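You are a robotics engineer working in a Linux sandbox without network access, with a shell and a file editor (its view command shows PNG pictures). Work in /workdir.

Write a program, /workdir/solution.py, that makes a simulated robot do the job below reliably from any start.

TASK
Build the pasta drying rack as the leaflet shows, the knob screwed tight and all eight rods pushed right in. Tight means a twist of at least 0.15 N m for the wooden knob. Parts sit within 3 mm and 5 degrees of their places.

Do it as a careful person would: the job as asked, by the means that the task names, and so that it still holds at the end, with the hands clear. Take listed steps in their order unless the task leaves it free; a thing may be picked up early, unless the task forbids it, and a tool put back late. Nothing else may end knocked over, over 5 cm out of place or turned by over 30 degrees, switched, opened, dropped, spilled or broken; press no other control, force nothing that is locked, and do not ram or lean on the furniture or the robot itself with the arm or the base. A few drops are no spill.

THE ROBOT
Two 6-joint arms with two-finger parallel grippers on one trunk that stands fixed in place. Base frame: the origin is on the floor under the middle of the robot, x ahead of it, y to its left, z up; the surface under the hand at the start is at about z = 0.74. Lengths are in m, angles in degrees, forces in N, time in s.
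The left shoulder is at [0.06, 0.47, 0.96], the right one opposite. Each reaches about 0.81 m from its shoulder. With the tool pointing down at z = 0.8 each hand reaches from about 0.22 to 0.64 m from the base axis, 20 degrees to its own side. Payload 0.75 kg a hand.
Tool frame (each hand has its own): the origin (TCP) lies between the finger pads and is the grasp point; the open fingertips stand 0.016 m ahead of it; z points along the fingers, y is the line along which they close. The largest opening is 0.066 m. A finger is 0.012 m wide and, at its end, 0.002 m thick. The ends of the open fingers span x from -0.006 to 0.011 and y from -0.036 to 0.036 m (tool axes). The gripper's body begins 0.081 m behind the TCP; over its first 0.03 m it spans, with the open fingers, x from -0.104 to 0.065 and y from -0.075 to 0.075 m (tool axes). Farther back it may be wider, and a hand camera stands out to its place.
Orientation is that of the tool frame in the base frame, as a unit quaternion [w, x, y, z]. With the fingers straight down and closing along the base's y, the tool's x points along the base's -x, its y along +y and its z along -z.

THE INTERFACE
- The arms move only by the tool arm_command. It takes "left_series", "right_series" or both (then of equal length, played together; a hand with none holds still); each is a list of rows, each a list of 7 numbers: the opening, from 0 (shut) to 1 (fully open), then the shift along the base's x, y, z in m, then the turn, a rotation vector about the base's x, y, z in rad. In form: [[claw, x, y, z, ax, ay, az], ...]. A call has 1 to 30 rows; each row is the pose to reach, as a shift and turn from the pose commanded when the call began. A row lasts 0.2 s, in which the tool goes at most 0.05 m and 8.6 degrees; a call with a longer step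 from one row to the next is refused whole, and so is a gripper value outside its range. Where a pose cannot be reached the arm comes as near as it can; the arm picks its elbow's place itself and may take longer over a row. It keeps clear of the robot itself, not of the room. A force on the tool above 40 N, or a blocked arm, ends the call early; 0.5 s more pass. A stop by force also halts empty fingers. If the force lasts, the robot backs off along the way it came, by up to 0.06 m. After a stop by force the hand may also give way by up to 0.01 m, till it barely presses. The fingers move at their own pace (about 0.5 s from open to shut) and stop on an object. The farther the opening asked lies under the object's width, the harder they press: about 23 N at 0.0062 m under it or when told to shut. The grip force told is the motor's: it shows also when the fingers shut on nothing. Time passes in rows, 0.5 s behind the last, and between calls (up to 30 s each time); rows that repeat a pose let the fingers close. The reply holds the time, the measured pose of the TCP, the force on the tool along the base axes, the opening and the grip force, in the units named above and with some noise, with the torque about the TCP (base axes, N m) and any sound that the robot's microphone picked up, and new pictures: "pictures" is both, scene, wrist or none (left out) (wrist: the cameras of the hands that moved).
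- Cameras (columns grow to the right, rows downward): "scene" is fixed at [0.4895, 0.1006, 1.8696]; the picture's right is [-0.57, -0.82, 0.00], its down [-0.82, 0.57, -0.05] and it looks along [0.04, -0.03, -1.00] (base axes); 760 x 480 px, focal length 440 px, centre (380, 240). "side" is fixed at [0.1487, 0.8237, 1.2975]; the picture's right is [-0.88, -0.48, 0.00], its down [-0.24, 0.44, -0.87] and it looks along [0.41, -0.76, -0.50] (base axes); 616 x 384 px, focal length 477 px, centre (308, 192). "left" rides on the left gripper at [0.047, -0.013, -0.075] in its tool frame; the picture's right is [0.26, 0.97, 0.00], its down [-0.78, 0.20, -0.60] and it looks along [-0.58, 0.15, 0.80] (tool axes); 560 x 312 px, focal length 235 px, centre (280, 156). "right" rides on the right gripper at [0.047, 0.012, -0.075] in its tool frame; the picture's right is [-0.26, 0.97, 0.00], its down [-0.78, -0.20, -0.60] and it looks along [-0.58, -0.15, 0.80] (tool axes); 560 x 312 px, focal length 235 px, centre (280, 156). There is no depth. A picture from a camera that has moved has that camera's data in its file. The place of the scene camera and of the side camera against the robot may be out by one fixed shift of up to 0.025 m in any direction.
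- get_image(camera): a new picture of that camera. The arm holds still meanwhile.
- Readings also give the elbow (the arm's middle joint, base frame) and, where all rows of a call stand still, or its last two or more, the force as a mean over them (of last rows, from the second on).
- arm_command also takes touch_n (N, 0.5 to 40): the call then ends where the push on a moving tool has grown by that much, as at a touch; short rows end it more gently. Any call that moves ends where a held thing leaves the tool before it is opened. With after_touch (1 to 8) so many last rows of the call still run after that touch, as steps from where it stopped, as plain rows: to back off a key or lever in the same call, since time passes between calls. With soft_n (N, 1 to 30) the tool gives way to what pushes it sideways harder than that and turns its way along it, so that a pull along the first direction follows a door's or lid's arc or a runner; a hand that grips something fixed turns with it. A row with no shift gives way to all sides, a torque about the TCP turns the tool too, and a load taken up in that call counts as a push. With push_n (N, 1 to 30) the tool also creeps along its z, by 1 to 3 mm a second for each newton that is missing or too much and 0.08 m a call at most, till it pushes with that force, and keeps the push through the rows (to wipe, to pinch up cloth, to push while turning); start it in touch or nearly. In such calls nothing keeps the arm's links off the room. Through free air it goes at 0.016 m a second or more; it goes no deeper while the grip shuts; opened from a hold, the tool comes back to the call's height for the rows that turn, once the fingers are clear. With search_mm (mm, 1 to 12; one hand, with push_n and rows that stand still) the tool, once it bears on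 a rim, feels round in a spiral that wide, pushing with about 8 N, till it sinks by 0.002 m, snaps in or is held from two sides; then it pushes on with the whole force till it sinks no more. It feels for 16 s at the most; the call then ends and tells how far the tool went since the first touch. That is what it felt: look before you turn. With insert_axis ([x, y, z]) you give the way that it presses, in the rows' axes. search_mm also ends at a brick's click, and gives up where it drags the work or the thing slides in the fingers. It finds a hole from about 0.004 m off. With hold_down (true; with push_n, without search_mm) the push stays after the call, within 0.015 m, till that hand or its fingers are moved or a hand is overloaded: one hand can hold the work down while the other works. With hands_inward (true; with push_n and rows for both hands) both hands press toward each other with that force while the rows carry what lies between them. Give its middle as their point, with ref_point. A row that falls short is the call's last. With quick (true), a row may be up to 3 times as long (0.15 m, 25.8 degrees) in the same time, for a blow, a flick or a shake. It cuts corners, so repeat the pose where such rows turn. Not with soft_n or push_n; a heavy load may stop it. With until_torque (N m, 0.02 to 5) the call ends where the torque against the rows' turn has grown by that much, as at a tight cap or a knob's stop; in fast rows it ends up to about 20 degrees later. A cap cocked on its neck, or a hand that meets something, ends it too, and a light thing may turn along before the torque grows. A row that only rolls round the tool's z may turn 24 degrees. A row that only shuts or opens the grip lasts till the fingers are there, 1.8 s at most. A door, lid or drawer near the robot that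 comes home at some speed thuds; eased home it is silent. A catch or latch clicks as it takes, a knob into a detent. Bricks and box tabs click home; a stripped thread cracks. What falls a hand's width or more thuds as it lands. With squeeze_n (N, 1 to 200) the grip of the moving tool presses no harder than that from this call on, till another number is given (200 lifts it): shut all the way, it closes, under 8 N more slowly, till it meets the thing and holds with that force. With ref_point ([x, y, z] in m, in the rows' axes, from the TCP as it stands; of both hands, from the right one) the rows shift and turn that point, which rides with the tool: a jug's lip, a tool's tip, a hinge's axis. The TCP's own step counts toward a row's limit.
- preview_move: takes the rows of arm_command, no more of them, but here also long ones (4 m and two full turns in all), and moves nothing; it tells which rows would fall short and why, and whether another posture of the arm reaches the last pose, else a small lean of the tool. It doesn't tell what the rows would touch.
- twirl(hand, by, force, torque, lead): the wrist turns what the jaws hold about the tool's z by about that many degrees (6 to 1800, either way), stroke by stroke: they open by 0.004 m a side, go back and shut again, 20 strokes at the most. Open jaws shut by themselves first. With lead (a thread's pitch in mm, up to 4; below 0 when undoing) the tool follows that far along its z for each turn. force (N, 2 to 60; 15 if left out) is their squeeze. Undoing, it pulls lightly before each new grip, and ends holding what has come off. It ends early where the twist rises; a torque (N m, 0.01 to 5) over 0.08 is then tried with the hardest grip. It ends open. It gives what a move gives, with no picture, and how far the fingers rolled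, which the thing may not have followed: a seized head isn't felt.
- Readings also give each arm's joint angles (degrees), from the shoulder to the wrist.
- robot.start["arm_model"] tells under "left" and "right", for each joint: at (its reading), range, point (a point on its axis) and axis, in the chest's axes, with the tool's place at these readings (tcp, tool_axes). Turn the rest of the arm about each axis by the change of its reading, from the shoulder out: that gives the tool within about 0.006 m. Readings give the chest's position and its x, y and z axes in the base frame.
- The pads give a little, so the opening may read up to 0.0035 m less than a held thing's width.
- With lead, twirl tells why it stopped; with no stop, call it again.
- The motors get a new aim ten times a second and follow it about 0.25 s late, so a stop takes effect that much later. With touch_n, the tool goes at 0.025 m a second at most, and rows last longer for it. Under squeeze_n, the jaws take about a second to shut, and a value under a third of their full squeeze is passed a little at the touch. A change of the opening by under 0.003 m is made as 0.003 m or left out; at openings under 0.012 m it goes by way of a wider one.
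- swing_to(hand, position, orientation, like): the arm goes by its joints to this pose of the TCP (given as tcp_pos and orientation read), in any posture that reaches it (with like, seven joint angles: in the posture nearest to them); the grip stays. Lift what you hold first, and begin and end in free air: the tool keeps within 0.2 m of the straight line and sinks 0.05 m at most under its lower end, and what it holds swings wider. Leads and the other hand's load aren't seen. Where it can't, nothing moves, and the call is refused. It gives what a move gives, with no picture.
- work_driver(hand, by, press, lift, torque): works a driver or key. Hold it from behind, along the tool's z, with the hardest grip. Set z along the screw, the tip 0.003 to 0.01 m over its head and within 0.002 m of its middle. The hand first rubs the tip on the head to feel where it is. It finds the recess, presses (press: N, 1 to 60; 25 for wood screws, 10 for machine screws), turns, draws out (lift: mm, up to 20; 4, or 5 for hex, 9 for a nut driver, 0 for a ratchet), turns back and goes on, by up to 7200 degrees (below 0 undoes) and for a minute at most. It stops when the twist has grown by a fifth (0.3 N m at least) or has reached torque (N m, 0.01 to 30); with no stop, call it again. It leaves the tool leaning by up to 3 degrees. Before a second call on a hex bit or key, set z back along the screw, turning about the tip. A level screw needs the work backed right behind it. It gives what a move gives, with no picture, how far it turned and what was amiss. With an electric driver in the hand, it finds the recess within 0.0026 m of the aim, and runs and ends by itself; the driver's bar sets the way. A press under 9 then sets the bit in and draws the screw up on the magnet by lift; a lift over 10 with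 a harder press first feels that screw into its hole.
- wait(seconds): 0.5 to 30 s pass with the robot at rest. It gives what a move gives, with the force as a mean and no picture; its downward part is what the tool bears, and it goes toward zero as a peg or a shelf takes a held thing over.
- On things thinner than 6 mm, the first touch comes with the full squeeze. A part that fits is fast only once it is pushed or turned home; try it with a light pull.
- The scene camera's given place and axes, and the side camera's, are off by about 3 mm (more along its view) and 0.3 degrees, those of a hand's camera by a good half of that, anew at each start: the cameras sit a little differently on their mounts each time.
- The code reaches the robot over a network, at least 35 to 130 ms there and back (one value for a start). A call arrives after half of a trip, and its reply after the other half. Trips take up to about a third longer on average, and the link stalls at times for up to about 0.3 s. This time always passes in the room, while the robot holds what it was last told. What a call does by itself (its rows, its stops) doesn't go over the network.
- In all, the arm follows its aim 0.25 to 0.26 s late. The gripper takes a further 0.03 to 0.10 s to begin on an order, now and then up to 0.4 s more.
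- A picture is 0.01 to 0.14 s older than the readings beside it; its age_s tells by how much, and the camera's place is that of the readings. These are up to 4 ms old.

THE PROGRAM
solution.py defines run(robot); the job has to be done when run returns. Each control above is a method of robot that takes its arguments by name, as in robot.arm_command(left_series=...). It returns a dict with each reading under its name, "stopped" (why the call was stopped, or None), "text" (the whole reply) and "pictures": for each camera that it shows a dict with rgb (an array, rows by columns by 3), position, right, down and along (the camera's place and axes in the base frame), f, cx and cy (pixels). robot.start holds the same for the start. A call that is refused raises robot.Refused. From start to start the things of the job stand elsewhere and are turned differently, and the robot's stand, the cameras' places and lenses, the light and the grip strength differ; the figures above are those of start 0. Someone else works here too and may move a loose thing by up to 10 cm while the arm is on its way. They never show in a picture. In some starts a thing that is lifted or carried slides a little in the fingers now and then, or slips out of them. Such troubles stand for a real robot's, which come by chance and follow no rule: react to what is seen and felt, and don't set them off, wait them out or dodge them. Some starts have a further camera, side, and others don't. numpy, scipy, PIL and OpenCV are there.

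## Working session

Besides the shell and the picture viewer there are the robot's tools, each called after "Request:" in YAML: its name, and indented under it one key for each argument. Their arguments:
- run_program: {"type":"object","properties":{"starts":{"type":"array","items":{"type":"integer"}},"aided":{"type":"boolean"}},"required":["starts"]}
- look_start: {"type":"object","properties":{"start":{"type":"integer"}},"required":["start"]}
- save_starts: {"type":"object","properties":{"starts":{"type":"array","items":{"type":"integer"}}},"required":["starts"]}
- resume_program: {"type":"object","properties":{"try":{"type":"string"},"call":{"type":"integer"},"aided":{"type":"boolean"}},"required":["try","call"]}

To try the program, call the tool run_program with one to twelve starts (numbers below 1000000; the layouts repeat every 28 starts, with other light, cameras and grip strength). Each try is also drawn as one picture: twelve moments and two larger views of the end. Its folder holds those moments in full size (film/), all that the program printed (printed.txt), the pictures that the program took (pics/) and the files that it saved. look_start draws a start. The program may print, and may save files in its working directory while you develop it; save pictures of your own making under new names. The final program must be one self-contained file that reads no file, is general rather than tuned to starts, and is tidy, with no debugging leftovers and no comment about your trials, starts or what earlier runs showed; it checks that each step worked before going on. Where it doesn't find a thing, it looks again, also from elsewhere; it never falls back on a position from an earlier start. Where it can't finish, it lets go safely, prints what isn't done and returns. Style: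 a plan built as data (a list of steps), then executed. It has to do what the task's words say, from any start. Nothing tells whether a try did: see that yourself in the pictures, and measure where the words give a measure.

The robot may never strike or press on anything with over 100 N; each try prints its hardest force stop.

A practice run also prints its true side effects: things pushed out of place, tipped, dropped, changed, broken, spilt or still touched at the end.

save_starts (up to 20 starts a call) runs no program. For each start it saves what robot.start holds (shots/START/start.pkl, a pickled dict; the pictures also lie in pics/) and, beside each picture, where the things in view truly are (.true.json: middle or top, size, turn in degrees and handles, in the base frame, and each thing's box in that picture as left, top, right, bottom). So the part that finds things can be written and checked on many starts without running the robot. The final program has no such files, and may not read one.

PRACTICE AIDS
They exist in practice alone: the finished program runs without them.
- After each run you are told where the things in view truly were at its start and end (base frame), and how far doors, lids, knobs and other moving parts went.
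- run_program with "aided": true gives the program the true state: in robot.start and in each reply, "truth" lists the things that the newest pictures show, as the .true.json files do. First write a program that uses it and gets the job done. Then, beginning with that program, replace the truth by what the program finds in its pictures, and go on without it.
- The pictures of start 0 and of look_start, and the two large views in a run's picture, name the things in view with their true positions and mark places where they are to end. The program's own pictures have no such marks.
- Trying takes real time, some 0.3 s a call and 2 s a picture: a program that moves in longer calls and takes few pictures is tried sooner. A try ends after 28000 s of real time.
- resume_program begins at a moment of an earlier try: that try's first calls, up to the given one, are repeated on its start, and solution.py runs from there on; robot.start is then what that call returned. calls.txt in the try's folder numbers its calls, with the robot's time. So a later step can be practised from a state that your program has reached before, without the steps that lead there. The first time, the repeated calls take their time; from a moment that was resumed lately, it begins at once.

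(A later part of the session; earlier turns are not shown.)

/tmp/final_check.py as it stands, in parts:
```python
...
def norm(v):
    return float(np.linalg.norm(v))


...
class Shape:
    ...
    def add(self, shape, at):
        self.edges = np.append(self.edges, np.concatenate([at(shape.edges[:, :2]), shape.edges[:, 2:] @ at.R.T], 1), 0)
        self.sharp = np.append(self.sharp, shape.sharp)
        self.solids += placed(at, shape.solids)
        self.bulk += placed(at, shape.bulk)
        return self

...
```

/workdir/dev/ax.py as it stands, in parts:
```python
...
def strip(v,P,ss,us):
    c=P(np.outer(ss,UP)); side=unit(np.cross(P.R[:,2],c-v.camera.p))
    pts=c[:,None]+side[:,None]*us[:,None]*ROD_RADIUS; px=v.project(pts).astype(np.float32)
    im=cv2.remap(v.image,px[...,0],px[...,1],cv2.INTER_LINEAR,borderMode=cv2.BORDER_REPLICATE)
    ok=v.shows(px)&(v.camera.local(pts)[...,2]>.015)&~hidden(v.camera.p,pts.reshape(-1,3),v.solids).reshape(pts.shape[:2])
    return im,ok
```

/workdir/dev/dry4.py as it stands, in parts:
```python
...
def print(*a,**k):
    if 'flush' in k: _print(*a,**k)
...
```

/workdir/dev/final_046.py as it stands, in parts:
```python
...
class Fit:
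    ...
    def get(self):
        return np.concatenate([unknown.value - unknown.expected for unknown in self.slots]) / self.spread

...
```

Request:
run_program:
  starts: [1000,1001,1002,1003,1004,1005,1006,1007,1008,1009,1010,1011]

```text
start 1000: the program ran to its end; ended at 1681 s after 870 calls; force stops 0; side effects: none; picture: runs/046_start1000/film.png
truly, at the start (base frame, m): marble foot middle [0.593, 0.068, 0.752], turned 126.0 degrees; square post middle [0.687, 0.382, 0.886], turned -83.0 degrees; pale hub middle [0.376, 0.037, 0.753], turned 38.0 degrees; green spacer middle [0.435, -0.039, 0.751], turned -24.0 degrees; dark hub middle [0.766, 0.534, 0.753], turned 119.0 degrees; rod middle [0.469, 0.388, 0.76], turned -105.0 degrees; rod middle [0.458, 0.349, 0.76], turned -105.0 degrees; rod middle [0.448, 0.31, 0.76], turned -105.0 degrees; rod middle [0.437, 0.272, 0.76], turned -105.0 degrees; rod middle [0.544, -0.156, 0.76], turned -93.0 degrees; rod middle [0.542, -0.196, 0.76], turned -93.0 degrees; rod middle [0.54, -0.236, 0.76], turned -93.0 degrees; rod middle [0.537, -0.276, 0.76], turned -93.0 degrees; wooden knob middle [0.673, -0.316, 0.755], turned -82.0 degrees; rod rest middle [0.541, -0.216, 0.749], turned -93.0 degrees; rod rest middle [0.453, 0.33, 0.749], turned -105.0 degrees
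truly, at the end (base frame, m): marble foot middle [0.336, 0.094, 0.752], turned 125.0 degrees; square post middle [0.336, 0.094, 0.88], turned 125.0 degrees; pale hub middle [0.336, 0.093, 0.942], turned 35.0 degrees; green spacer middle [0.336, 0.094, 0.966], turned -55.0 degrees; dark hub middle [0.336, 0.093, 0.99], turned 80.0 degrees; rod middle [0.239, 0.108, 0.986], turned -99.0 degrees; rod middle [0.353, 0.19, 0.986], turned 171.0 degrees; rod middle [0.418, 0.149, 0.938], turned 125.0 degrees; rod middle [0.28, 0.175, 0.938], turned -146.0 degrees; rod middle [0.393, 0.013, 0.939], turned 35.0 degrees; rod middle [0.255, 0.037, 0.938], turned -49.0 degrees; rod middle [0.321, -0.004, 0.986], turned -10.0 degrees; rod middle [0.433, 0.075, 0.987], turned 75.0 degrees; wooden knob middle [0.336, 0.094, 1.018], turned -95.0 degrees; rod rest middle [0.452, 0.328, 0.749], turned -106.0 degrees
The knob is down, with a twist of 0.37 N m as read at the wrist.
The rack is built.

start 1001: the program ran to its end; ended at 2394 s after 1177 calls; force stops 0; side effects: none; picture: runs/046_start1001/film.png
truly, at the start (base frame, m): marble foot middle [0.454, 0.031, 0.752], turned 100.0 degrees; square post middle [0.661, 0.225, 0.886], turned -106.0 degrees; pale hub middle [0.608, 0.029, 0.753], turned -100.0 degrees; green spacer middle [0.551, -0.506, 0.751], turned -32.0 degrees; dark hub middle [0.686, 0.336, 0.753], turned -12.0 degrees; rod middle [0.412, 0.3, 0.76], turned -86.0 degrees; rod middle [0.415, 0.26, 0.76], turned -86.0 degrees; rod middle [0.418, 0.22, 0.76], turned -86.0 degrees; rod middle [0.421, 0.181, 0.76], turned -86.0 degrees; rod middle [0.545, -0.185, 0.76], turned -79.0 degrees; rod middle [0.553, -0.224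, 0.76], turned -79.0 degrees; rod middle [0.561, -0.264, 0.76], turned -79.0 degrees; rod middle [0.569, -0.303, 0.76], turned -79.0 degrees; wooden knob middle [0.622, -0.526, 0.755], turned 140.0 degrees; rod rest middle [0.417, 0.24, 0.749], turned -86.0 degrees; rod rest middle [0.557, -0.244, 0.749], turned -79.0 degrees
truly, at the end (base frame, m): marble foot middle [0.321, -0.077, 0.752], turned 89.0 degrees; square post middle [0.32, -0.077, 0.88], turned 179.0 degrees; pale hub middle [0.32, -0.077, 0.942], turned 178.0 degrees; green spacer middle [0.321, -0.077, 0.966], turned -91.0 degrees; dark hub middle [0.32, -0.077, 0.99], turned -47.0 degrees; rod middle [0.392, -0.01, 0.986], turned -46.0 degrees; rod middle [0.252, -0.006, 0.986], turned 44.0 degrees; rod middle [0.222, -0.074, 0.939], turned 87.0 degrees; rod middle [0.324, 0.021, 0.938], turned 4.0 degrees; rod middle [0.316, -0.176, 0.938], turned -2.0 degrees; rod middle [0.418, -0.081, 0.938], turned -85.0 degrees; rod middle [0.389, -0.148, 0.986], turned 44.0 degrees; rod middle [0.249, -0.145, 0.986], turned -47.0 degrees; wooden knob middle [0.32, -0.077, 1.018], turned -63.0 degrees
Mishap in the step 'slide the dark hub onto the post': the dark hub is not where it was.
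The knob is down, with a twist of 0.43 N m as read at the wrist.
Mishap in the step 'push rod 2 into the pale hub': the right arm was stopped in row 8 (right hand): the held thing left the tool.
Mishap in the step 'push rod 4 into the pale hub': the right arm was stopped in row 9 (right hand): the held thing left the tool.
The rack is built.

start 1002: the program ran to its end; ended at 1775 s after 934 calls; force stops 0; side effects: none; picture: runs/046_start1002/film.png
truly, at the start (base frame, m): marble foot middle [0.401, -0.042, 0.752], turned -22.0 degrees; square post middle [0.663, 0.269, 0.886], turned -65.0 degrees; pale hub middle [0.645, -0.372, 0.753], turned -170.0 degrees; green spacer middle [0.509, -0.438, 0.751], turned -67.0 degrees; dark hub middle [0.436, 0.164, 0.753], turned -155.0 degrees; rod middle [0.451, 0.363, 0.76], turned -87.0 degrees; rod middle [0.453, 0.323, 0.76], turned -87.0 degrees; rod middle [0.455, 0.283, 0.76], turned -87.0 degrees; rod middle [0.458, 0.244, 0.76], turned -87.0 degrees; rod middle [0.419, -0.238, 0.76], turned -70.0 degrees; rod middle [0.433, -0.275, 0.76], turned -70.0 degrees; rod middle [0.447, -0.313, 0.76], turned -70.0 degrees; rod middle [0.461, -0.35, 0.76], turned -70.0 degrees; wooden knob middle [0.75, -0.425, 0.755], turned 118.0 degrees; rod rest middle [0.44, -0.294, 0.749], turned -70.0 degrees; rod rest middle [0.454, 0.303, 0.749], turned -87.0 degrees
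truly, at the end (base frame, m): marble foot middle [0.313, -0.074, 0.752], turned -23.0 degrees; square post middle [0.313, -0.074, 0.88], turned 157.0 degrees; pale hub middle [0.313, -0.075, 0.942], turned 158.0 degrees; green spacer middle [0.313, -0.074, 0.966], turned 158.0 degrees; dark hub middle [0.313, -0.075, 0.99], turned 112.0 degrees; rod middle [0.405, -0.038, 0.987], turned 113.0 degrees; rod middle [0.277, 0.017, 0.986], turned -158.0 degrees; rod middle [0.222, -0.036, 0.938], turned -120.0 degrees; rod middle [0.353, 0.016, 0.938], turned 156.0 degrees; rod middle [0.274, -0.165, 0.939], turned -23.0 degrees; rod middle [0.405, -0.111, 0.938], turned 67.0 degrees; rod middle [0.351, -0.165, 0.986], turned 22.0 degrees; rod middle [0.223, -0.113, 0.986], turned -67.0 degrees; wooden knob middle [0.313, -0.074, 1.018], turned 126.0 degrees; rod rest middle [0.439, -0.293, 0.749], turned -70.0 degrees; rod rest middle [0.454, 0.301, 0.749], turned -87.0 degrees
Mishap in the step 'screw the knob tight': the right arm was stopped in row 1 (right hand): the held thing left the tool.
The knob is down, with a twist of 0.33 N m as read at the wrist.
The rack is built.

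start 1003: the program ran to its end; ended at 1591 s after 834 calls; force stops 0; side effects: none; picture: runs/046_start1003/film.png
truly, at the start (base frame, m): marble foot middle [0.45, 0.011, 0.752], turned 103.0 degrees; square post middle [0.651, 0.288, 0.886], turned -79.0 degrees; pale hub middle [0.678, -0.143, 0.753], turned -133.0 degrees; green spacer middle [0.547, -0.187, 0.751], turned 98.0 degrees; dark hub middle [0.637, 0.054, 0.753], turned 122.0 degrees; rod middle [0.509, 0.387, 0.76], turned -118.0 degrees; rod middle [0.491, 0.352, 0.76], turned -118.0 degrees; rod middle [0.472, 0.317, 0.76], turned -118.0 degrees; rod middle [0.453, 0.281, 0.76], turned -118.0 degrees; rod middle [0.398, -0.135, 0.76], turned -110.0 degrees; rod middle [0.384, -0.172, 0.76], turned -110.0 degrees; rod middle [0.371, -0.21, 0.76], turned -110.0 degrees; rod middle [0.357, -0.248, 0.76], turned -110.0 degrees; wooden knob middle [0.601, -0.346, 0.755], turned 19.0 degrees; rod rest middle [0.377, -0.191, 0.749], turned -110.0 degrees; rod rest middle [0.481, 0.334, 0.749], turned -118.0 degrees
truly, at the end (base frame, m): marble foot middle [0.317, 0.073, 0.752], turned 105.0 degrees; square post middle [0.317, 0.073, 0.88], turned -76.0 degrees; pale hub middle [0.317, 0.073, 0.942], turned -77.0 degrees; green spacer middle [0.317, 0.073, 0.966], turned 104.0 degrees; dark hub middle [0.317, 0.073, 0.99], turned 149.0 degrees; rod middle [0.233, 0.123, 0.988], turned -122.0 degrees; rod middle [0.37, 0.156, 0.986], turned 148.0 degrees; rod middle [0.413, 0.094, 0.938], turned 103.0 degrees; rod middle [0.294, 0.168, 0.939], turned -167.0 degrees; rod middle [0.339, -0.023, 0.938], turned 13.0 degrees; rod middle [0.221, 0.052, 0.939], turned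 103.0 degrees; rod middle [0.268, -0.012, 0.986], turned 149.0 degrees; rod middle [0.401, 0.023, 0.988], turned -122.0 degrees; wooden knob middle [0.317, 0.073, 1.018], turned 89.0 degrees; rod rest middle [0.48, 0.331, 0.749], turned -118.0 degrees
Mishap in the step 'slide the dark hub onto the post': the dark hub is not where it was.
The knob is down, with a twist of 0.33 N m as read at the wrist.
The rack is built.

start 1004: the program ran to its end; ended at 1793 s after 990 calls; force stops 0; side effects: none; picture: runs/046_start1004/film.png
truly, at the start (base frame, m): marble foot middle [0.514, -0.046, 0.752], turned -21.0 degrees; square post middle [0.665, 0.252, 0.886], turned -81.0 degrees; pale hub middle [0.576, -0.317, 0.753], turned 83.0 degrees; green spacer middle [0.688, -0.347, 0.751], turned 89.0 degrees; dark hub middle [0.434, 0.142, 0.753], turned -133.0 degrees; rod middle [0.436, 0.378, 0.76], turned -80.0 degrees; rod middle [0.443, 0.338, 0.76], turned -80.0 degrees; rod middle [0.45, 0.299, 0.76], turned -80.0 degrees; rod middle [0.457, 0.259, 0.76], turned -80.0 degrees; rod middle [0.392, -0.212, 0.76], turned -82.0 degrees; rod middle [0.398, -0.251, 0.76], turned -82.0 degrees; rod middle [0.403, -0.291, 0.76], turned -82.0 degrees; rod middle [0.408, -0.331, 0.76], turned -82.0 degrees; wooden knob middle [0.492, -0.422, 0.755], turned -115.0 degrees; rod rest middle [0.4, -0.271, 0.749], turned -82.0 degrees; rod rest middle [0.446, 0.318, 0.749], turned -80.0 degrees
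truly, at the end (base frame, m): marble foot middle [0.317, -0.079, 0.752], turned -23.0 degrees; square post middle [0.317, -0.079, 0.88], turned 157.0 degrees; pale hub middle [0.317, -0.08, 0.942], turned -23.0 degrees; green spacer middle [0.318, -0.079, 0.966], turned 67.0 degrees; dark hub middle [0.317, -0.079, 0.99], turned -68.0 degrees; rod middle [0.408, -0.043, 0.986], turned 113.0 degrees; rod middle [0.282, 0.013, 0.986], turned -158.0 degrees; rod middle [0.226, -0.042, 0.938], turned 68.0 degrees; rod middle [0.356, 0.011, 0.938], turned -22.0 degrees; rod middle [0.278, -0.17, 0.939], turned -24.0 degrees; rod middle [0.408, -0.117, 0.938], turned 66.0 degrees; rod middle [0.354, -0.17, 0.986], turned 21.0 degrees; rod middle [0.226, -0.115, 0.987], turned -69.0 degrees; wooden knob middle [0.317, -0.079, 1.018], turned 75.0 degrees; rod rest middle [0.446, 0.319, 0.749], turned -80.0 degrees; rod rest middle [0.399, -0.262, 0.749], turned -82.0 degrees
The knob is down, with a twist of 0.33 N m as read at the wrist.
The rack is built.

start 1005: the program ran to its end; ended at 1508 s after 767 calls; force stops 0; side effects: none; picture: runs/046_start1005/film.png
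truly, at the start (base frame, m): marble foot middle [0.468, -0.093, 0.752], turned 90.0 degrees; square post middle [0.523, 0.126, 0.886], turned -101.0 degrees; pale hub middle [0.696, -0.38, 0.753], turned 150.0 degrees; green spacer middle [0.651, -0.153, 0.751], turned -2.0 degrees; dark hub middle [0.657, 0.266, 0.753], turned -88.0 degrees; rod middle [0.493, 0.353, 0.76], turned -111.0 degrees; rod middle [0.479, 0.315, 0.76], turned -111.0 degrees; rod middle [0.465, 0.278, 0.76], turned -111.0 degrees; rod middle [0.451, 0.24, 0.76], turned -111.0 degrees; rod middle [0.429, -0.244, 0.76], turned -107.0 degrees; rod middle [0.418, -0.283, 0.76], turned -107.0 degrees; rod middle [0.406, -0.321, 0.76], turned -107.0 degrees; rod middle [0.395, -0.359, 0.76], turned -107.0 degrees; wooden knob middle [0.509, -0.454, 0.755], turned -35.0 degrees; rod rest middle [0.412, -0.302, 0.749], turned -107.0 degrees; post holder middle [0.523, 0.126, 0.755], turned -101.0 degrees
truly, at the end (base frame, m): marble foot middle [0.296, -0.067, 0.752], turned 91.0 degrees; square post middle [0.296, -0.067, 0.88], turned -89.0 degrees; pale hub middle [0.296, -0.067, 0.942], turned -89.0 degrees; green spacer middle [0.296, -0.067, 0.966], turned 1.0 degrees; dark hub middle [0.296, -0.067, 0.99], turned -134.0 degrees; rod middle [0.366, 0.002, 0.986], turned 136.0 degrees; rod middle [0.225, 0.0, 0.986], turned -134.0 degrees; rod middle [0.198, -0.07, 0.938], turned -89.0 degrees; rod middle [0.296, 0.031, 0.938], turned -179.0 degrees; rod middle [0.298, -0.166, 0.938], turned 2.0 degrees; rod middle [0.395, -0.064, 0.938], turned 91.0 degrees; rod middle [0.368, -0.135, 0.986], turned -134.0 degrees; rod middle [0.227, -0.137, 0.987], turned 134.0 degrees; wooden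 knob middle [0.296, -0.067, 1.018], turned -50.0 degrees; rod rest middle [0.412, -0.303, 0.749], turned -106.0 degrees; rod rest middle [0.47, 0.292, 0.749], turned -111.0 degrees
The knob is down, with a twist of 0.33 N m as read at the wrist.
The rack is built.

start 1006: the program ran to its end; ended at 586 s after 277 calls; force stops 0; side effects: none; picture: runs/046_start1006/film.png
truly, at the start (base frame, m): marble foot middle [0.413, 0.031, 0.752], turned -73.0 degrees; square post middle [0.681, 0.244, 0.886], turned -55.0 degrees; pale hub middle [0.623, 0.013, 0.753], turned 111.0 degrees; green spacer middle [0.572, -0.116, 0.751], turned 68.0 degrees; dark hub middle [0.777, 0.401, 0.753], turned -60.0 degrees; rod middle [0.421, 0.317, 0.76], turned -97.0 degrees; rod middle [0.416, 0.278, 0.76], turned -97.0 degrees; rod middle [0.412, 0.238, 0.76], turned -97.0 degrees; rod middle [0.407, 0.198, 0.76], turned -97.0 degrees; rod middle [0.458, -0.198, 0.76], turned -82.0 degrees; rod middle [0.464, -0.237, 0.76], turned -82.0 degrees; rod middle [0.469, -0.277, 0.76], turned -82.0 degrees; rod middle [0.474, -0.317, 0.76], turned -82.0 degrees; wooden knob middle [0.49, -0.478, 0.755], turned 171.0 degrees; rod rest middle [0.466, -0.257, 0.749], turned -82.0 degrees; rod rest middle [0.414, 0.258, 0.749], turned -97.0 degrees
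truly, at the end (base frame, m): marble foot middle [0.319, -0.074, 0.752], turned -76.0 degrees; square post middle [0.319, -0.074, 0.88], turned -76.0 degrees; pale hub middle [0.319, -0.074, 0.942], turned -166.0 degrees; green spacer middle [0.32, -0.073, 0.966], turned 104.0 degrees; dark hub middle [0.854, 0.371, 0.753], turned -61.0 degrees; rod middle [0.421, 0.317, 0.76], turned -97.0 degrees; rod middle [0.416, 0.278, 0.76], turned -97.0 degrees; rod middle [0.412, 0.238, 0.76], turned -97.0 degrees; rod middle [0.407, 0.198, 0.76], turned -97.0 degrees; rod middle [0.458, -0.198, 0.76], turned -82.0 degrees; rod middle [0.464, -0.237, 0.76], turned -82.0 degrees; rod middle [0.469, -0.277, 0.76], turned -82.0 degrees; rod middle [0.474, -0.317, 0.76], turned -82.0 degrees; wooden knob middle [0.49, -0.478, 0.755], turned 171.0 degrees; rod rest middle [0.414, 0.258, 0.749], turned -97.0 degrees
Mishap in the step 'slide the dark hub onto the post': the dark hub did not come along.
Mishap in the step 'slide the dark hub onto the post': the dark hub is out of reach.
Mishap in the step 'slide the dark hub onto the post': the dark hub is out of reach.
Mishap in the step 'slide the dark hub onto the post': the dark hub is out of reach.
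Mishap in the step 'slide the dark hub onto the post': the dark hub is out of reach.
Mishap in the step 'slide the dark hub onto the post': the dark hub is out of reach.
Mishap in the step 'slide the dark hub onto the post': the dark hub is out of reach.
Mishap in the step 'slide the dark hub onto the post': the dark hub is out of reach.
Mishap in the step 'slide the dark hub onto the post': the dark hub is out of reach.
Mishap in the step 'slide the dark hub onto the post': the dark hub is out of reach.
Not done: slide the dark hub onto the post; set the knob on the post; screw the knob tight; push rod 1 into the pale hub; push rod 2 into the pale hub; push rod 3 into the pale hub; push rod 4 into the pale hub; push rod 1 into the dark hub; push rod 2 into the dark hub; push rod 3 into the dark hub; push rod 4 into the dark hub; check rod 1 of the pale hub; check rod 1 of the dark hub; check rod 3 of the pale hub; check rod 3 of the dark hub; check rod 2 of the pale hub; check rod 2 of the dark hub; check rod 4 of the pale hub; check rod 4 of the dark hub.

start 1007: the program ran to its end; ended at 1704 s after 896 calls; force stops 0; side effects: none; picture: runs/046_start1007/film.png
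truly, at the start (base frame, m): marble foot middle [0.511, -0.006, 0.752], turned -157.0 degrees; square post middle [0.695, 0.253, 0.886], turned -97.0 degrees; pale hub middle [0.524, -0.216, 0.753], turned -57.0 degrees; green spacer middle [0.64, -0.115, 0.751], turned -7.0 degrees; dark hub middle [0.458, 0.154, 0.753], turned 94.0 degrees; rod middle [0.438, 0.379, 0.76], turned -65.0 degrees; rod middle [0.454, 0.343, 0.76], turned -65.0 degrees; rod middle [0.471, 0.306, 0.76], turned -65.0 degrees; rod middle [0.488, 0.27, 0.76], turned -65.0 degrees; rod middle [0.336, -0.178, 0.76], turned -68.0 degrees; rod middle [0.351, -0.215, 0.76], turned -68.0 degrees; rod middle [0.366, -0.252, 0.76], turned -68.0 degrees; rod middle [0.381, -0.29, 0.76], turned -68.0 degrees; wooden knob middle [0.718, -0.424, 0.755], turned 68.0 degrees; rod rest middle [0.358, -0.234, 0.749], turned -68.0 degrees; rod rest middle [0.463, 0.325, 0.749], turned -65.0 degrees
truly, at the end (base frame, m): marble foot middle [0.326, 0.073, 0.752], turned -158.0 degrees; square post middle [0.326, 0.073, 0.88], turned -68.0 degrees; pale hub middle [0.325, 0.073, 0.942], turned 22.0 degrees; green spacer middle [0.326, 0.073, 0.966], turned 22.0 degrees; dark hub middle [0.325, 0.073, 0.99], turned 157.0 degrees; rod middle [0.235, 0.111, 0.987], turned -114.0 degrees; rod middle [0.365, 0.164, 0.986], turned -23.0 degrees; rod middle [0.417, 0.11, 0.937], turned -66.0 degrees; rod middle [0.289, 0.164, 0.938], turned 21.0 degrees; rod middle [0.364, -0.017, 0.938], turned 23.0 degrees; rod middle [0.235, 0.035, 0.939], turned -61.0 degrees; rod middle [0.288, -0.018, 0.986], turned 165.0 degrees; rod middle [0.416, 0.034, 0.986], turned 64.0 degrees; wooden knob middle [0.326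, 0.073, 1.018], turned 104.0 degrees; rod rest middle [0.463, 0.325, 0.749], turned -65.0 degrees; rod rest middle [0.357, -0.23, 0.749], turned -67.0 degrees
The knob is down, with a twist of 0.33 N m as read at the wrist.
The rack is built.

start 1008: the program ran to its end; ended at 2092 s after 1066 calls; force stops 0; side effects: none; picture: runs/046_start1008/film.png
truly, at the start (base frame, m): marble foot middle [0.481, 0.09, 0.752], turned 59.0 degrees; square post middle [0.816, 0.268, 0.886], turned -117.0 degrees; pale hub middle [0.668, 0.109, 0.753], turned -173.0 degrees; green spacer middle [0.557, -0.363, 0.751], turned 119.0 degrees; dark hub middle [0.697, 0.429, 0.753], turned -40.0 degrees; rod middle [0.529, 0.435, 0.76], turned -93.0 degrees; rod middle [0.527, 0.395, 0.76], turned -93.0 degrees; rod middle [0.525, 0.355, 0.76], turned -93.0 degrees; rod middle [0.523, 0.315, 0.76], turned -93.0 degrees; rod middle [0.559, -0.163, 0.76], turned -113.0 degrees; rod middle [0.544, -0.2, 0.76], turned -113.0 degrees; rod middle [0.528, -0.237, 0.76], turned -113.0 degrees; rod middle [0.513, -0.274, 0.76], turned -113.0 degrees; wooden knob middle [0.765, -0.37, 0.755], turned -179.0 degrees; rod rest middle [0.536, -0.218, 0.749], turned -113.0 degrees; rod rest middle [0.526, 0.375, 0.749], turned -93.0 degrees
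truly, at the end (base frame, m): marble foot middle [0.322, 0.081, 0.752], turned 58.0 degrees; square post middle [0.322, 0.081, 0.88], turned 148.0 degrees; pale hub middle [0.322, 0.081, 0.942], turned -32.0 degrees; green spacer middle [0.322, 0.081, 0.966], turned 58.0 degrees; dark hub middle [0.322, 0.081, 0.99], turned -77.0 degrees; rod middle [0.418, 0.1, 0.986], turned 102.0 degrees; rod middle [0.3, 0.176, 0.986], turned -167.0 degrees; rod middle [0.238, 0.131, 0.938], turned -122.0 degrees; rod middle [0.376, 0.162, 0.938], turned 147.0 degrees; rod middle [0.269, -0.002, 0.938], turned 56.0 degrees; rod middle [0.406, 0.029, 0.938], turned -121.0 degrees; rod middle [0.347, -0.015, 0.986], turned 14.0 degrees; rod middle [0.226, 0.058, 0.988], turned 104.0 degrees; wooden knob middle [0.322, 0.081, 1.018], turned -142.0 degrees; rod rest middle [0.526, 0.375, 0.749], turned -93.0 degrees
Mishap in the step 'stand the post in the foot': the fingers have no room at the post.
Mishap in the step 'slide the pale hub onto the post': the left arm was stopped in row 10 (left hand): the held thing left the tool.
The knob is down, with a twist of 0.49 N m as read at the wrist.
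Mishap in the step 'push rod 4 into the pale hub': the right arm was stopped in row 8 (right hand): the held thing left the tool.
Mishap in the step 'push rod 4 into the pale hub': the right arm was stopped in row 6 (right hand): the held thing left the tool.
Mishap in the step 'push rod 4 into the pale hub': the fingers did not close on the rod 6.
The rack is built.

start 1009: the program ran to its end; ended at 1616 s after 831 calls; force stops 0; side effects: none; picture: runs/046_start1009/film.png
truly, at the start (base frame, m): marble foot middle [0.53, 0.114, 0.752], turned 89.0 degrees; square post middle [0.706, 0.257, 0.886], turned -73.0 degrees; pale hub middle [0.519, -0.107, 0.753], turned 54.0 degrees; green spacer middle [0.562, -0.26, 0.751], turned 4.0 degrees; dark hub middle [0.582, 0.349, 0.753], turned -105.0 degrees; rod middle [0.41, 0.355, 0.76], turned -81.0 degrees; rod middle [0.416, 0.315, 0.76], turned -81.0 degrees; rod middle [0.422, 0.276, 0.76], turned -81.0 degrees; rod middle [0.428, 0.236, 0.76], turned -81.0 degrees; rod middle [0.392, -0.238, 0.76], turned -108.0 degrees; rod middle [0.38, -0.276, 0.76], turned -108.0 degrees; rod middle [0.368, -0.314, 0.76], turned -108.0 degrees; rod middle [0.355, -0.352, 0.76], turned -108.0 degrees; wooden knob middle [0.682, -0.498, 0.755], turned -16.0 degrees; rod rest middle [0.374, -0.295, 0.749], turned -108.0 degrees; rod rest middle [0.419, 0.295, 0.749], turned -81.0 degrees
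truly, at the end (base frame, m): marble foot middle [0.298, 0.065, 0.752], turned 86.0 degrees; square post middle [0.298, 0.065, 0.88], turned 176.0 degrees; pale hub middle [0.298, 0.064, 0.942], turned 175.0 degrees; green spacer middle [0.298, 0.064, 0.966], turned -5.0 degrees; dark hub middle [0.298, 0.064, 0.99], turned 130.0 degrees; rod middle [0.374, 0.128, 0.986], turned 130.0 degrees; rod middle [0.235, 0.14, 0.986], turned -140.0 degrees; rod middle [0.2, 0.074, 0.938], turned -95.0 degrees; rod middle [0.307, 0.163, 0.938], turned -5.0 degrees; rod middle [0.289, -0.033, 0.939], turned -5.0 degrees; rod middle [0.396, 0.056, 0.938], turned 174.0 degrees; rod middle [0.363, -0.01, 0.986], turned -141.0 degrees; rod middle [0.223, 0.001, 0.986], turned 129.0 degrees; wooden knob middle [0.298, 0.065, 1.018], turned 10.0 degrees; rod rest middle [0.371, -0.304, 0.749], turned -107.0 degrees; rod rest middle [0.42, 0.291, 0.749], turned -82.0 degrees
The knob is down, with a twist of 0.34 N m as read at the wrist.
The rack is built.

start 1010: the program ran to its end; ended at 1834 s after 938 calls; force stops 0; side effects: none; picture: runs/046_start1010/film.png
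truly, at the start (base frame, m): marble foot middle [0.376, 0.097, 0.752], turned 90.0 degrees; square post middle [0.789, 0.274, 0.886], turned -80.0 degrees; pale hub middle [0.541, 0.068, 0.753], turned 116.0 degrees; green spacer middle [0.643, -0.374, 0.751], turned 167.0 degrees; dark hub middle [0.522, 0.425, 0.753], turned -30.0 degrees; rod middle [0.442, 0.331, 0.76], turned -94.0 degrees; rod middle [0.44, 0.291, 0.76], turned -94.0 degrees; rod middle [0.437, 0.251, 0.76], turned -94.0 degrees; rod middle [0.434, 0.211, 0.76], turned -94.0 degrees; rod middle [0.479, -0.184, 0.76], turned -103.0 degrees; rod middle [0.47, -0.223, 0.76], turned -103.0 degrees; rod middle [0.461, -0.262, 0.76], turned -103.0 degrees; rod middle [0.452, -0.301, 0.76], turned -103.0 degrees; wooden knob middle [0.771, -0.317, 0.755], turned -101.0 degrees; rod rest middle [0.466, -0.242, 0.749], turned -103.0 degrees; rod rest middle [0.438, 0.271, 0.749], turned -94.0 degrees
truly, at the end (base frame, m): marble foot middle [0.376, 0.097, 0.752], turned 90.0 degrees; square post middle [0.377, 0.097, 0.88], turned -180.0 degrees; pale hub middle [0.377, 0.097, 0.942], turned -180.0 degrees; green spacer middle [0.377, 0.097, 0.966], turned -179.0 degrees; dark hub middle [0.377, 0.097, 0.99], turned 45.0 degrees; rod middle [0.448, 0.164, 0.986], turned 134.0 degrees; rod middle [0.305, 0.163, 0.986], turned -133.0 degrees; rod middle [0.279, 0.099, 0.938], turned -98.0 degrees; rod middle [0.375, 0.195, 0.938], turned 1.0 degrees; rod middle [0.374, -0.002, 0.938], turned 172.0 degrees; rod middle [0.475, 0.098, 0.938], turned -177.0 degrees; rod middle [0.448, 0.029, 0.986], turned 46.0 degrees; rod middle [0.308, 0.027, 0.987], turned 136.0 degrees; wooden knob middle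 [0.377, 0.097, 1.018], turned -84.0 degrees; rod rest middle [0.438, 0.269, 0.749], turned -94.0 degrees
The knob is down, with a twist of 0.31 N m as read at the wrist.
The rack is built.

start 1011: the program ran to its end; ended at 1681 s after 876 calls; force stops 0; side effects: none; picture: runs/046_start1011/film.png
truly, at the start (base frame, m): marble foot middle [0.565, 0.003, 0.752], turned 44.0 degrees; square post middle [0.641, 0.238, 0.886], turned -85.0 degrees; pale hub middle [0.498, -0.156, 0.753], turned -96.0 degrees; green spacer middle [0.405, -0.161, 0.751], turned -121.0 degrees; dark hub middle [0.463, 0.453, 0.753], turned -73.0 degrees; rod middle [0.393, 0.306, 0.76], turned -92.0 degrees; rod middle [0.391, 0.266, 0.76], turned -92.0 degrees; rod middle [0.39, 0.226, 0.76], turned -92.0 degrees; rod middle [0.389, 0.186, 0.76], turned -92.0 degrees; rod middle [0.526, -0.274, 0.76], turned -80.0 degrees; rod middle [0.533, -0.314, 0.76], turned -80.0 degrees; rod middle [0.541, -0.353, 0.76], turned -80.0 degrees; rod middle [0.548, -0.392, 0.76], turned -80.0 degrees; wooden knob middle [0.701, -0.498, 0.755], turned 122.0 degrees; rod rest middle [0.537, -0.333, 0.749], turned -80.0 degrees; rod rest middle [0.391, 0.246, 0.749], turned -92.0 degrees
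truly, at the end (base frame, m): marble foot middle [0.344, -0.081, 0.752], turned 20.0 degrees; square post middle [0.344, -0.081, 0.88], turned -160.0 degrees; pale hub middle [0.345, -0.081, 0.942], turned -70.0 degrees; green spacer middle [0.344, -0.081, 0.966], turned 20.0 degrees; dark hub middle [0.345, -0.081, 0.99], turned -24.0 degrees; rod middle [0.254, -0.043, 0.987], turned -114.0 degrees; rod middle [0.386, 0.008, 0.986], turned 156.0 degrees; rod middle [0.437, -0.047, 0.938], turned 22.0 degrees; rod middle [0.312, 0.012, 0.938], turned 19.0 degrees; rod middle [0.378, -0.174, 0.939], turned 20.0 degrees; rod middle [0.252, -0.115, 0.938], turned -70.0 degrees; rod middle [0.306, -0.172, 0.987], turned -24.0 degrees; rod middle [0.434, -0.121, 0.988], turned 65.0 degrees; wooden knob middle [0.344, -0.081, 1.018], turned 97.0 degrees; rod rest middle [0.391, 0.245, 0.749], turned -92.0 degrees
Mishap in the step 'bring the foot within reach': the foot did not come along.
Mishap in the step 'bring the foot within reach': the foot did not come along.
The knob is down, with a twist of 0.31 N m as read at the wrist.
The rack is built.
```

```bash
cd /workdir; cat > dev/judge.py <<'E'
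# judge.py : measures end states pasted on stdin: start | foot x y yaw | post x y z yaw | pale x y z yaw | spacer x y z yaw | dark x y z yaw | knob x y z | 8 rods x y z
import sys,numpy as np
for l in sys.stdin:
    if not l.strip(): continue
    P=[np.array(p.split(),float) for p in l.split('|')]
    s,foot,post,pale,sp,dark,knob,rods=P; rods=rods.reshape(8,3)
    w=lambda a:(a+45)%90-45
    off=max(np.hypot(*(p[:2]-foot[:2])) for p in (post,pale,sp,dark,knob))*1e3
    dz=max(abs(p[2]-z) for p,z in zip((post,pale,sp,dark,knob),(880,942,966,990,1018)))
    yaw=max(abs(w(a-foot[2])) for a in (post[3],pale[3],sp[3],dark[3]+45))
    r,az,dr,n=[],[],[],[0,0]; holes=set()
    for p in rods:
        up=p[2]>965; h=dark if up else pale; d=p-h[:3]; a=np.degrees(np.arctan2(d[1],d[0]))-h[3]
        r.append(np.linalg.norm(d)); az.append(abs(w(a))); dr.append(-d[2]); holes.add((bool(up),int(round(a/90))%4))
    print(int(s[0]),'stack off %.1f mm, dz %d, yaw %d; holes %d; rod centre %.1f-%.1f mm, azimuth off <=%.1f deg, sag <=%d mm'%(off/1e3,dz,yaw,len(holes),min(r),max(r),max(az),max(dr)))
E
python3 dev/judge.py <<'E'
1000|336 94 125|336 94 880 125|336 93 942 35|336 94 966 -55|336 93 990 80|336 94 1018|239 108 986 353 190 986 418 149 938 280 175 938 393 13 939 255 37 938 321 -4 986 433 75 987
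1001|321 -77 89|320 -77 880 179|320 -77 942 178|321 -77 966 -91|320 -77 990 -47|320 -77 1018|392 -10 986 252 -6 986 222 -74 939 324 21 938 316 -176 938 418 -81 938 389 -148 986 249 -145 986
1002|313 -74 -23|313 -74 880 157|313 -75 942 158|313 -74 966 158|313 -75 990 112|313 -74 1018|405 -38 987 277 17 986 222 -36 938 353 16 938 274 -165 939 405 -111 938 351 -165 986 223 -113 986
1003|317 73 105|317 73 880 -76|317 73 942 -77|317 73 966 104|317 73 990 149|317 73 1018|233 123 988 370 156 986 413 94 938 294 168 939 339 -23 938 221 52 939 268 -12 986 401 23 988
1004|317 -79 -23|317 -79 880 157|317 -80 942 -23|318 -79 966 67|317 -79 990 -68|317 -79 1018|408 -43 986 282 13 986 226 -42 938 356 11 938 278 -170 939 408 -117 938 354 -170 986 226 -115 987
1005|296 -67 91|296 -67 880 -89|296 -67 942 -89|296 -67 966 1|296 -67 990 -134|296 -67 1018|366 2 986 225 0 986 198 -70 938 296 31 938 298 -166 938 395 -64 938 368 -135 986 227 -137 987
1007|326 73 -158|326 73 880 -68|325 73 942 22|326 73 966 22|325 73 990 157|326 73 1018|235 111 987 365 164 986 417 110 937 289 164 938 364 -17 938 235 35 939 288 -18 986 416 34 986
1008|322 81 58|322 81 880 148|322 81 942 -32|322 81 966 58|322 81 990 -77|322 81 1018|418 100 986 300 176 986 238 131 938 376 162 938 269 -2 938 406 29 938 347 -15 986 226 58 988
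1009|298 65 86|298 65 880 176|298 64 942 175|298 64 966 -5|298 64 990 130|298 65 1018|374 128 986 235 140 986 200 74 938 307 163 938 289 -33 939 396 56 938 363 -10 986 223 1 986
1010|376 97 90|377 97 880 -180|377 97 942 -180|377 97 966 -179|377 97 990 45|377 97 1018|448 164 986 305 163 986 279 99 938 375 195 938 374 -2 938 475 98 938 448 29 986 308 27 987
1011|344 -81 20|344 -81 880 -160|345 -81 942 -70|344 -81 966 20|345 -81 990 -24|344 -81 1018|254 -43 987 386 8 986 437 -47 938 312 12 938 378 -174 939 252 -115 938 306 -172 987 434 -121 988
E
ls runs/046_start1006 runs/046_start1006/pics | tail -45 | tr '\n' ' '; sed -n '165,215p' runs/046_start1006/calls.txt | cut -c1-130
```

```text
1000 stack off 1.0 mm, dz 0, yaw 0; holes 8; rod centre 98.2-99.4 mm, azimuth off <=1.2 deg, sag <=4 mm
1001 stack off 1.0 mm, dz 0, yaw 1; holes 8; rod centre 98.1-99.2 mm, azimuth off <=1.2 deg, sag <=4 mm
1002 stack off 1.0 mm, dz 0, yaw 1; holes 8; rod centre 97.8-99.5 mm, azimuth off <=1.7 deg, sag <=4 mm
1003 stack off 0.0 mm, dz 0, yaw 2; holes 8; rod centre 97.8-98.6 mm, azimuth off <=1.6 deg, sag <=4 mm
1004 stack off 1.0 mm, dz 0, yaw 0; holes 8; rod centre 97.9-99.1 mm, azimuth off <=1.2 deg, sag <=4 mm
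1005 stack off 0.0 mm, dz 0, yaw 0; holes 8; rod centre 97.7-99.1 mm, azimuth off <=1.4 deg, sag <=4 mm
1007 stack off 1.0 mm, dz 0, yaw 0; holes 8; rod centre 97.7-99.5 mm, azimuth off <=1.4 deg, sag <=5 mm
1008 stack off 0.0 mm, dz 0, yaw 0; holes 8; rod centre 97.4-99.3 mm, azimuth off <=1.8 deg, sag <=4 mm
1009 stack off 1.0 mm, dz 0, yaw 1; holes 8; rod centre 97.5-99.5 mm, azimuth off <=1.3 deg, sag <=4 mm
1010 stack off 1.0 mm, dz 0, yaw 1; holes 8; rod centre 97.7-99.1 mm, azimuth off <=2.5 deg, sag <=4 mm
1011 stack off 1.0 mm, dz 0, yaw 1; holes 8; rod centre 97.6-99.1 mm, azimuth off <=1.3 deg, sag <=4 mm
248_scene.png 251_left.json 251_left.png 255_left.json 255_left.png 258_left.json 258_left.png 260_left.json 260_left.png 262_left.json 262_left.png 263_scene.json 263_scene.png 270_scene.json 270_scene.png 271_scene.json 271_scene.png 276_scene.json 276_scene.png 277_scene.json 277_scene.png 282_scene.json 282_scene.png 283_scene.json 283_scene.png 288_scene.json 288_scene.png 289_scene.json 289_scene.png 294_scene.json 294_scene.png 295_scene.json 295_scene.png 300_scene.json 300_scene.png 301_scene.json 301_scene.png 306_scene.json 306_scene.png 307_scene.json 307_scene.png 312_scene.json 312_scene.png 313_scene.json 313_scene.png 165 384.7 s arm_command
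166 384.7 s get_image
167 384.8 s get_image
168 387.6 s arm_command
169 389.4 s arm_command
170 391.6 s arm_command
171 393.4 s arm_command
172 395.6 s arm_command
173 395.6 s get_image
174 395.7 s get_image
175 398.7 s arm_command
176 400.0 s arm_command
177 400.1 s get_image
178 400.2 s get_image
179 404.6 s arm_command
180 405.9 s arm_command
181 407.3 s arm_command
182 408.5 s arm_command
183 410.9 s arm_command
184 410.9 s get_image
185 411.0 s get_image
186 411.7 s get_image
187 419.6 s arm_command
188 420.6 s arm_command
189 427.5 s arm_command
190 429.1 s arm_command
191 429.1 s get_image
192 430.7 s arm_command
193 434.3 s arm_command
194 436.0 s arm_command
195 438.2 s arm_command
196 440.2 s arm_command
197 442.6 s arm_command
198 444.6 s arm_command
199 446.8 s arm_command
200 449.2 s arm_command
201 449.2 s get_image
202 450.8 s arm_command
203 453.6 s arm_command
204 454.9 s arm_command
205 455.0 s get_image
206 456.1 s swing_to
207 457.1 s arm_command
208 457.8 s swing_to
209 458.8 s arm_command
210 465.4 s arm_command
211 467.2 s arm_command
212 467.3 s get_image
213 468.5 s get_image
214 484.5 s arm_command
215 486.6 s arm_command
```

View /workdir/runs/046_start1006/film.png

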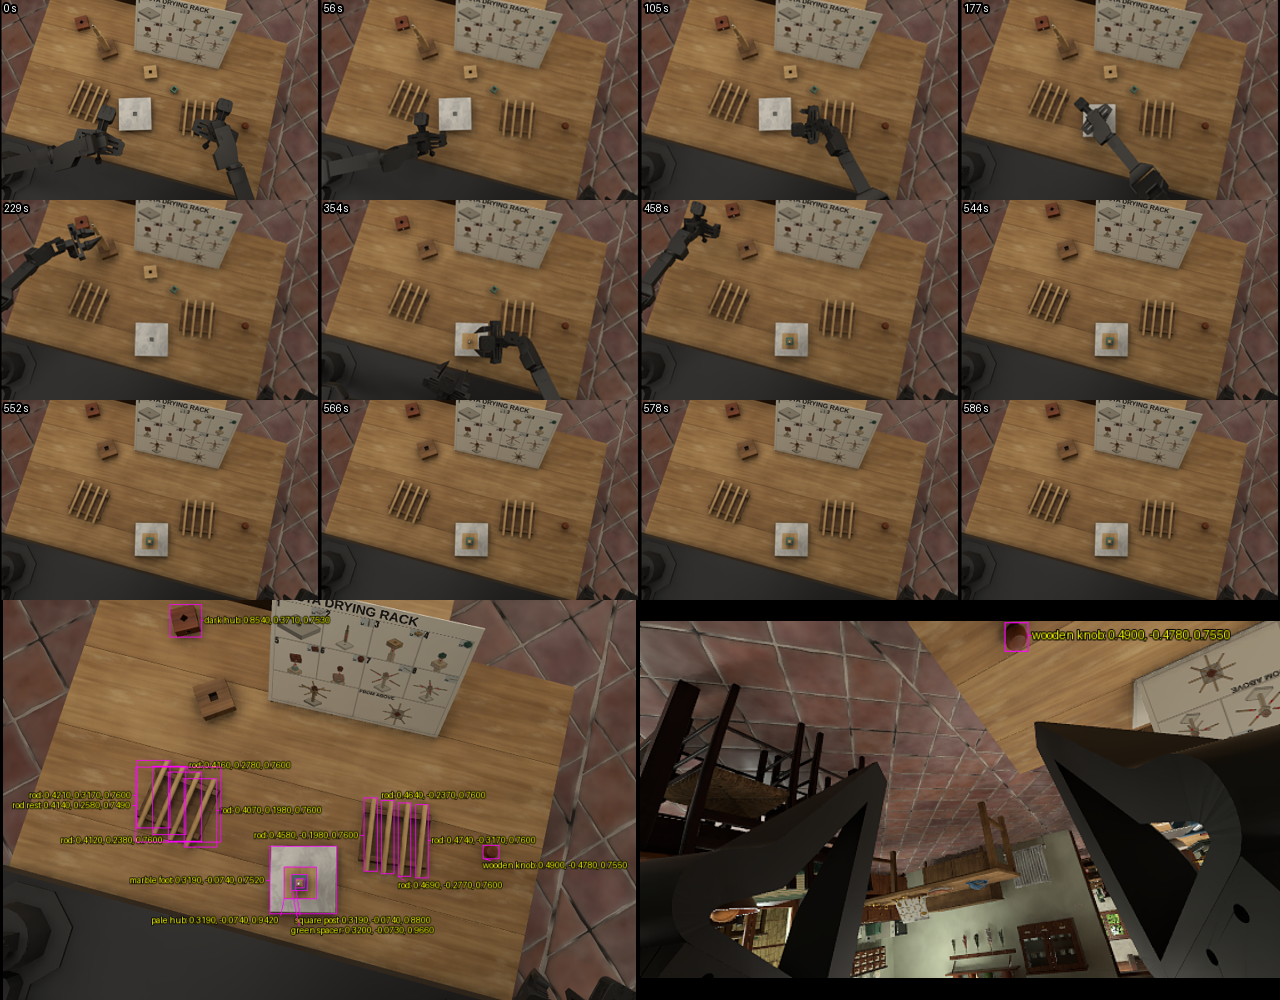

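```bash
cd /workdir/runs/046_start1006; ls pics/*.png | sed 's/pics.//; s/.png//' | awk -F_ '$1>=215 && $1<=265' | tr '\n' ' '; echo; python3 - <<'E'
import cv2,glob,json,numpy as np
fs=[f for f in sorted(glob.glob('pics/*_left.png')) if 215<=int(f[5:8])<=250][-6:]
ims=[]
for f in fs:
    im=cv2.imread(f); j=json.load(open(f[:-3]+'json')); print(f,{k:j[k] for k in j if k in('position','time_s','time')}); cv2.putText(im,f[5:],(5,20),0,.7,(0,255,255),2); ims.append(im)
while len(ims)%2: ims.append(ims[0]*0)
cv2.imwrite('/workdir/pics/m1.png',np.vstack([np.hstack(ims[i:i+2]) for i in range(0,len(ims),2)]))
E
```

```text
217_right 218_left 219_scene 224_left 235_left 239_left 247_scene 248_scene 251_left 255_left 258_left 260_left 262_left 263_scene 
pics/218_left.png {'position': [0.1235, -0.0544, 1.0216]}
pics/224_left.png {'position': [0.6467, 0.396, 0.8686]}
pics/235_left.png {'position': [0.682, 0.3949, 0.8079]}
pics/239_left.png {'position': [0.6454, 0.3992, 0.8685]}
```

View /workdir/pics/m1.png

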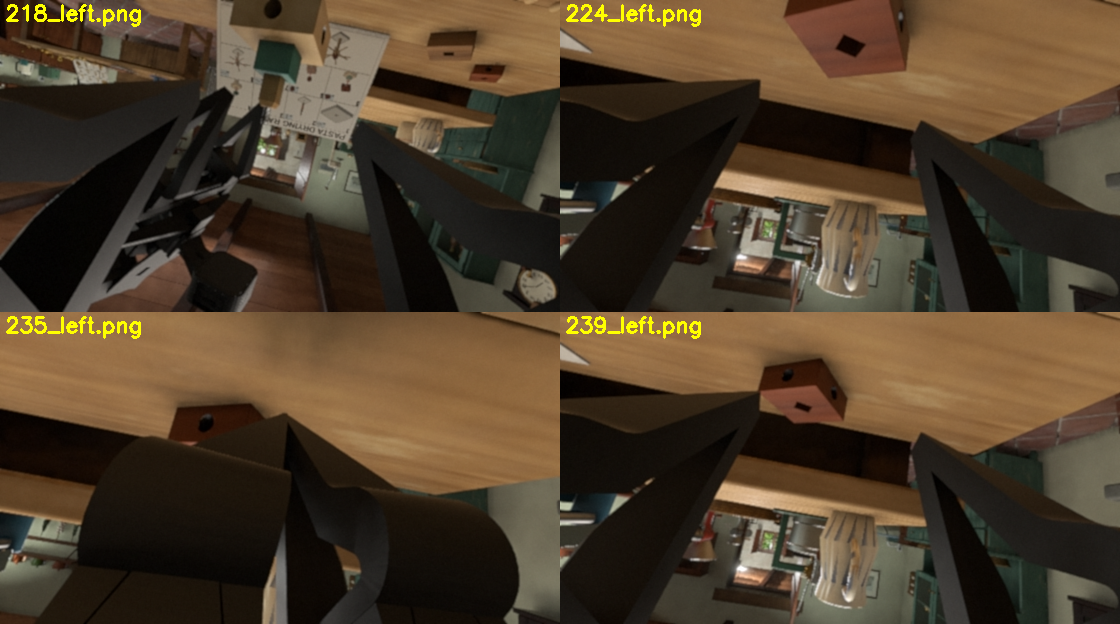

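```bash
cd /workdir
cat > dev/moved.py <<'E'
# jumps of loose things on the table between consecutive sightings while no hand held them
import pickle,glob,numpy as np,sys
S=np.array([(0.06,0.47),(0.06,-0.47)]); n=0
for d in sorted(glob.glob('/workdir/runs/03[3-9]_*')+glob.glob('/workdir/runs/04[0345]_*')):
    try: L=pickle.load(open(d+'/log.pkl','rb'))
    except Exception: continue
    if 'truth' not in L[0][2] or len(L)<100: continue
    n+=1; last={}
    for i,(nm,k,r) in enumerate(L):
        for t in r.get('truth') or []:
            if t['name'] in('rod','rod rest'): continue
            p=np.array(t['centre']); o=last.get(t['name']); last[t['name']]=(p,t['yaw'],i)
            if o is not None and abs(p[2]-o[0][2])<0.002 and (p[2]<0.76 or abs(p[2]-.886)<.002) and 0.045<np.linalg.norm(p-o[0])<0.11 and abs(t['yaw']-o[1])<1.5 and t['name']!='marble foot':
                D=lambda p:np.linalg.norm(S-p[:2],axis=1).min()
                print(d[14:],t['name'],i,round(np.linalg.norm(p-o[0]),3),round(D(o[0]),3),'->',round(D(p),3))
print(n,'runs')
E
timeout 550 python3 dev/moved.py
```

```text
039_start277 dark hub 194 0.067 0.631 -> 0.697
132 runs
```

```bash
cd /workdir; sed -i "s/ and abs(t\['yaw'\]-o\[1\])<1.5//; s/round(D(p),3))/round(D(p),3),'yaw',round(t['yaw']-o[1]),'calls',i-o[2])/; s/0.045<np/0.035<np/; s/<0.11 /<0.13 /" dev/moved.py; timeout 550 python3 dev/moved.py | sed 's/_start/_/; s/green //; s/wooden //; s/square //'
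```

```text
034_206 pale hub 180 0.072 0.575 -> 0.597 yaw 5 calls 1
034_209 pale hub 135 0.036 0.719 -> 0.704 yaw 2 calls 1
035_225 pale hub 127 0.057 0.585 -> 0.533 yaw -2 calls 1
035_226 spacer 159 0.079 0.591 -> 0.536 yaw 2 calls 1
035_228 knob 308 0.06 0.293 -> 0.28 yaw -145 calls 1
035_229 spacer 218 0.065 0.563 -> 0.626 yaw 10 calls 1
036_237 pale hub 129 0.044 0.718 -> 0.699 yaw 2 calls 1
036_237 pale hub 130 0.043 0.699 -> 0.659 yaw -3 calls 1
036_237 pale hub 131 0.047 0.659 -> 0.615 yaw -10 calls 1
036_243 pale hub 144 0.062 0.485 -> 0.518 yaw 11 calls 1
037_251 dark hub 43 0.058 0.508 -> 0.461 yaw -8 calls 1
037_251 dark hub 44 0.035 0.461 -> 0.435 yaw 2 calls 1
037_254 dark hub 189 0.094 0.464 -> 0.375 yaw -5 calls 1
037_258 knob 236 0.052 0.622 -> 0.577 yaw -2 calls 1
038_266 dark hub 213 0.061 0.581 -> 0.556 yaw 2 calls 1
039_277 dark hub 194 0.067 0.631 -> 0.697 yaw 1 calls 1
040_285 pale hub 139 0.076 0.451 -> 0.509 yaw 2 calls 1
040_293 pale hub 128 0.036 0.719 -> 0.691 yaw -6 calls 1
043_331 pale hub 138 0.064 0.699 -> 0.725 yaw -9 calls 1
043_332 spacer 180 0.095 0.64 -> 0.735 yaw 13 calls 1
044_336 knob 360 0.094 0.712 -> 0.65 yaw 358 calls 1
045_349 pale hub 185 0.085 0.435 -> 0.35 yaw -5 calls 1
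045_355 dark hub 214 0.074 0.426 -> 0.479 yaw -9 calls 1
132 runs
```

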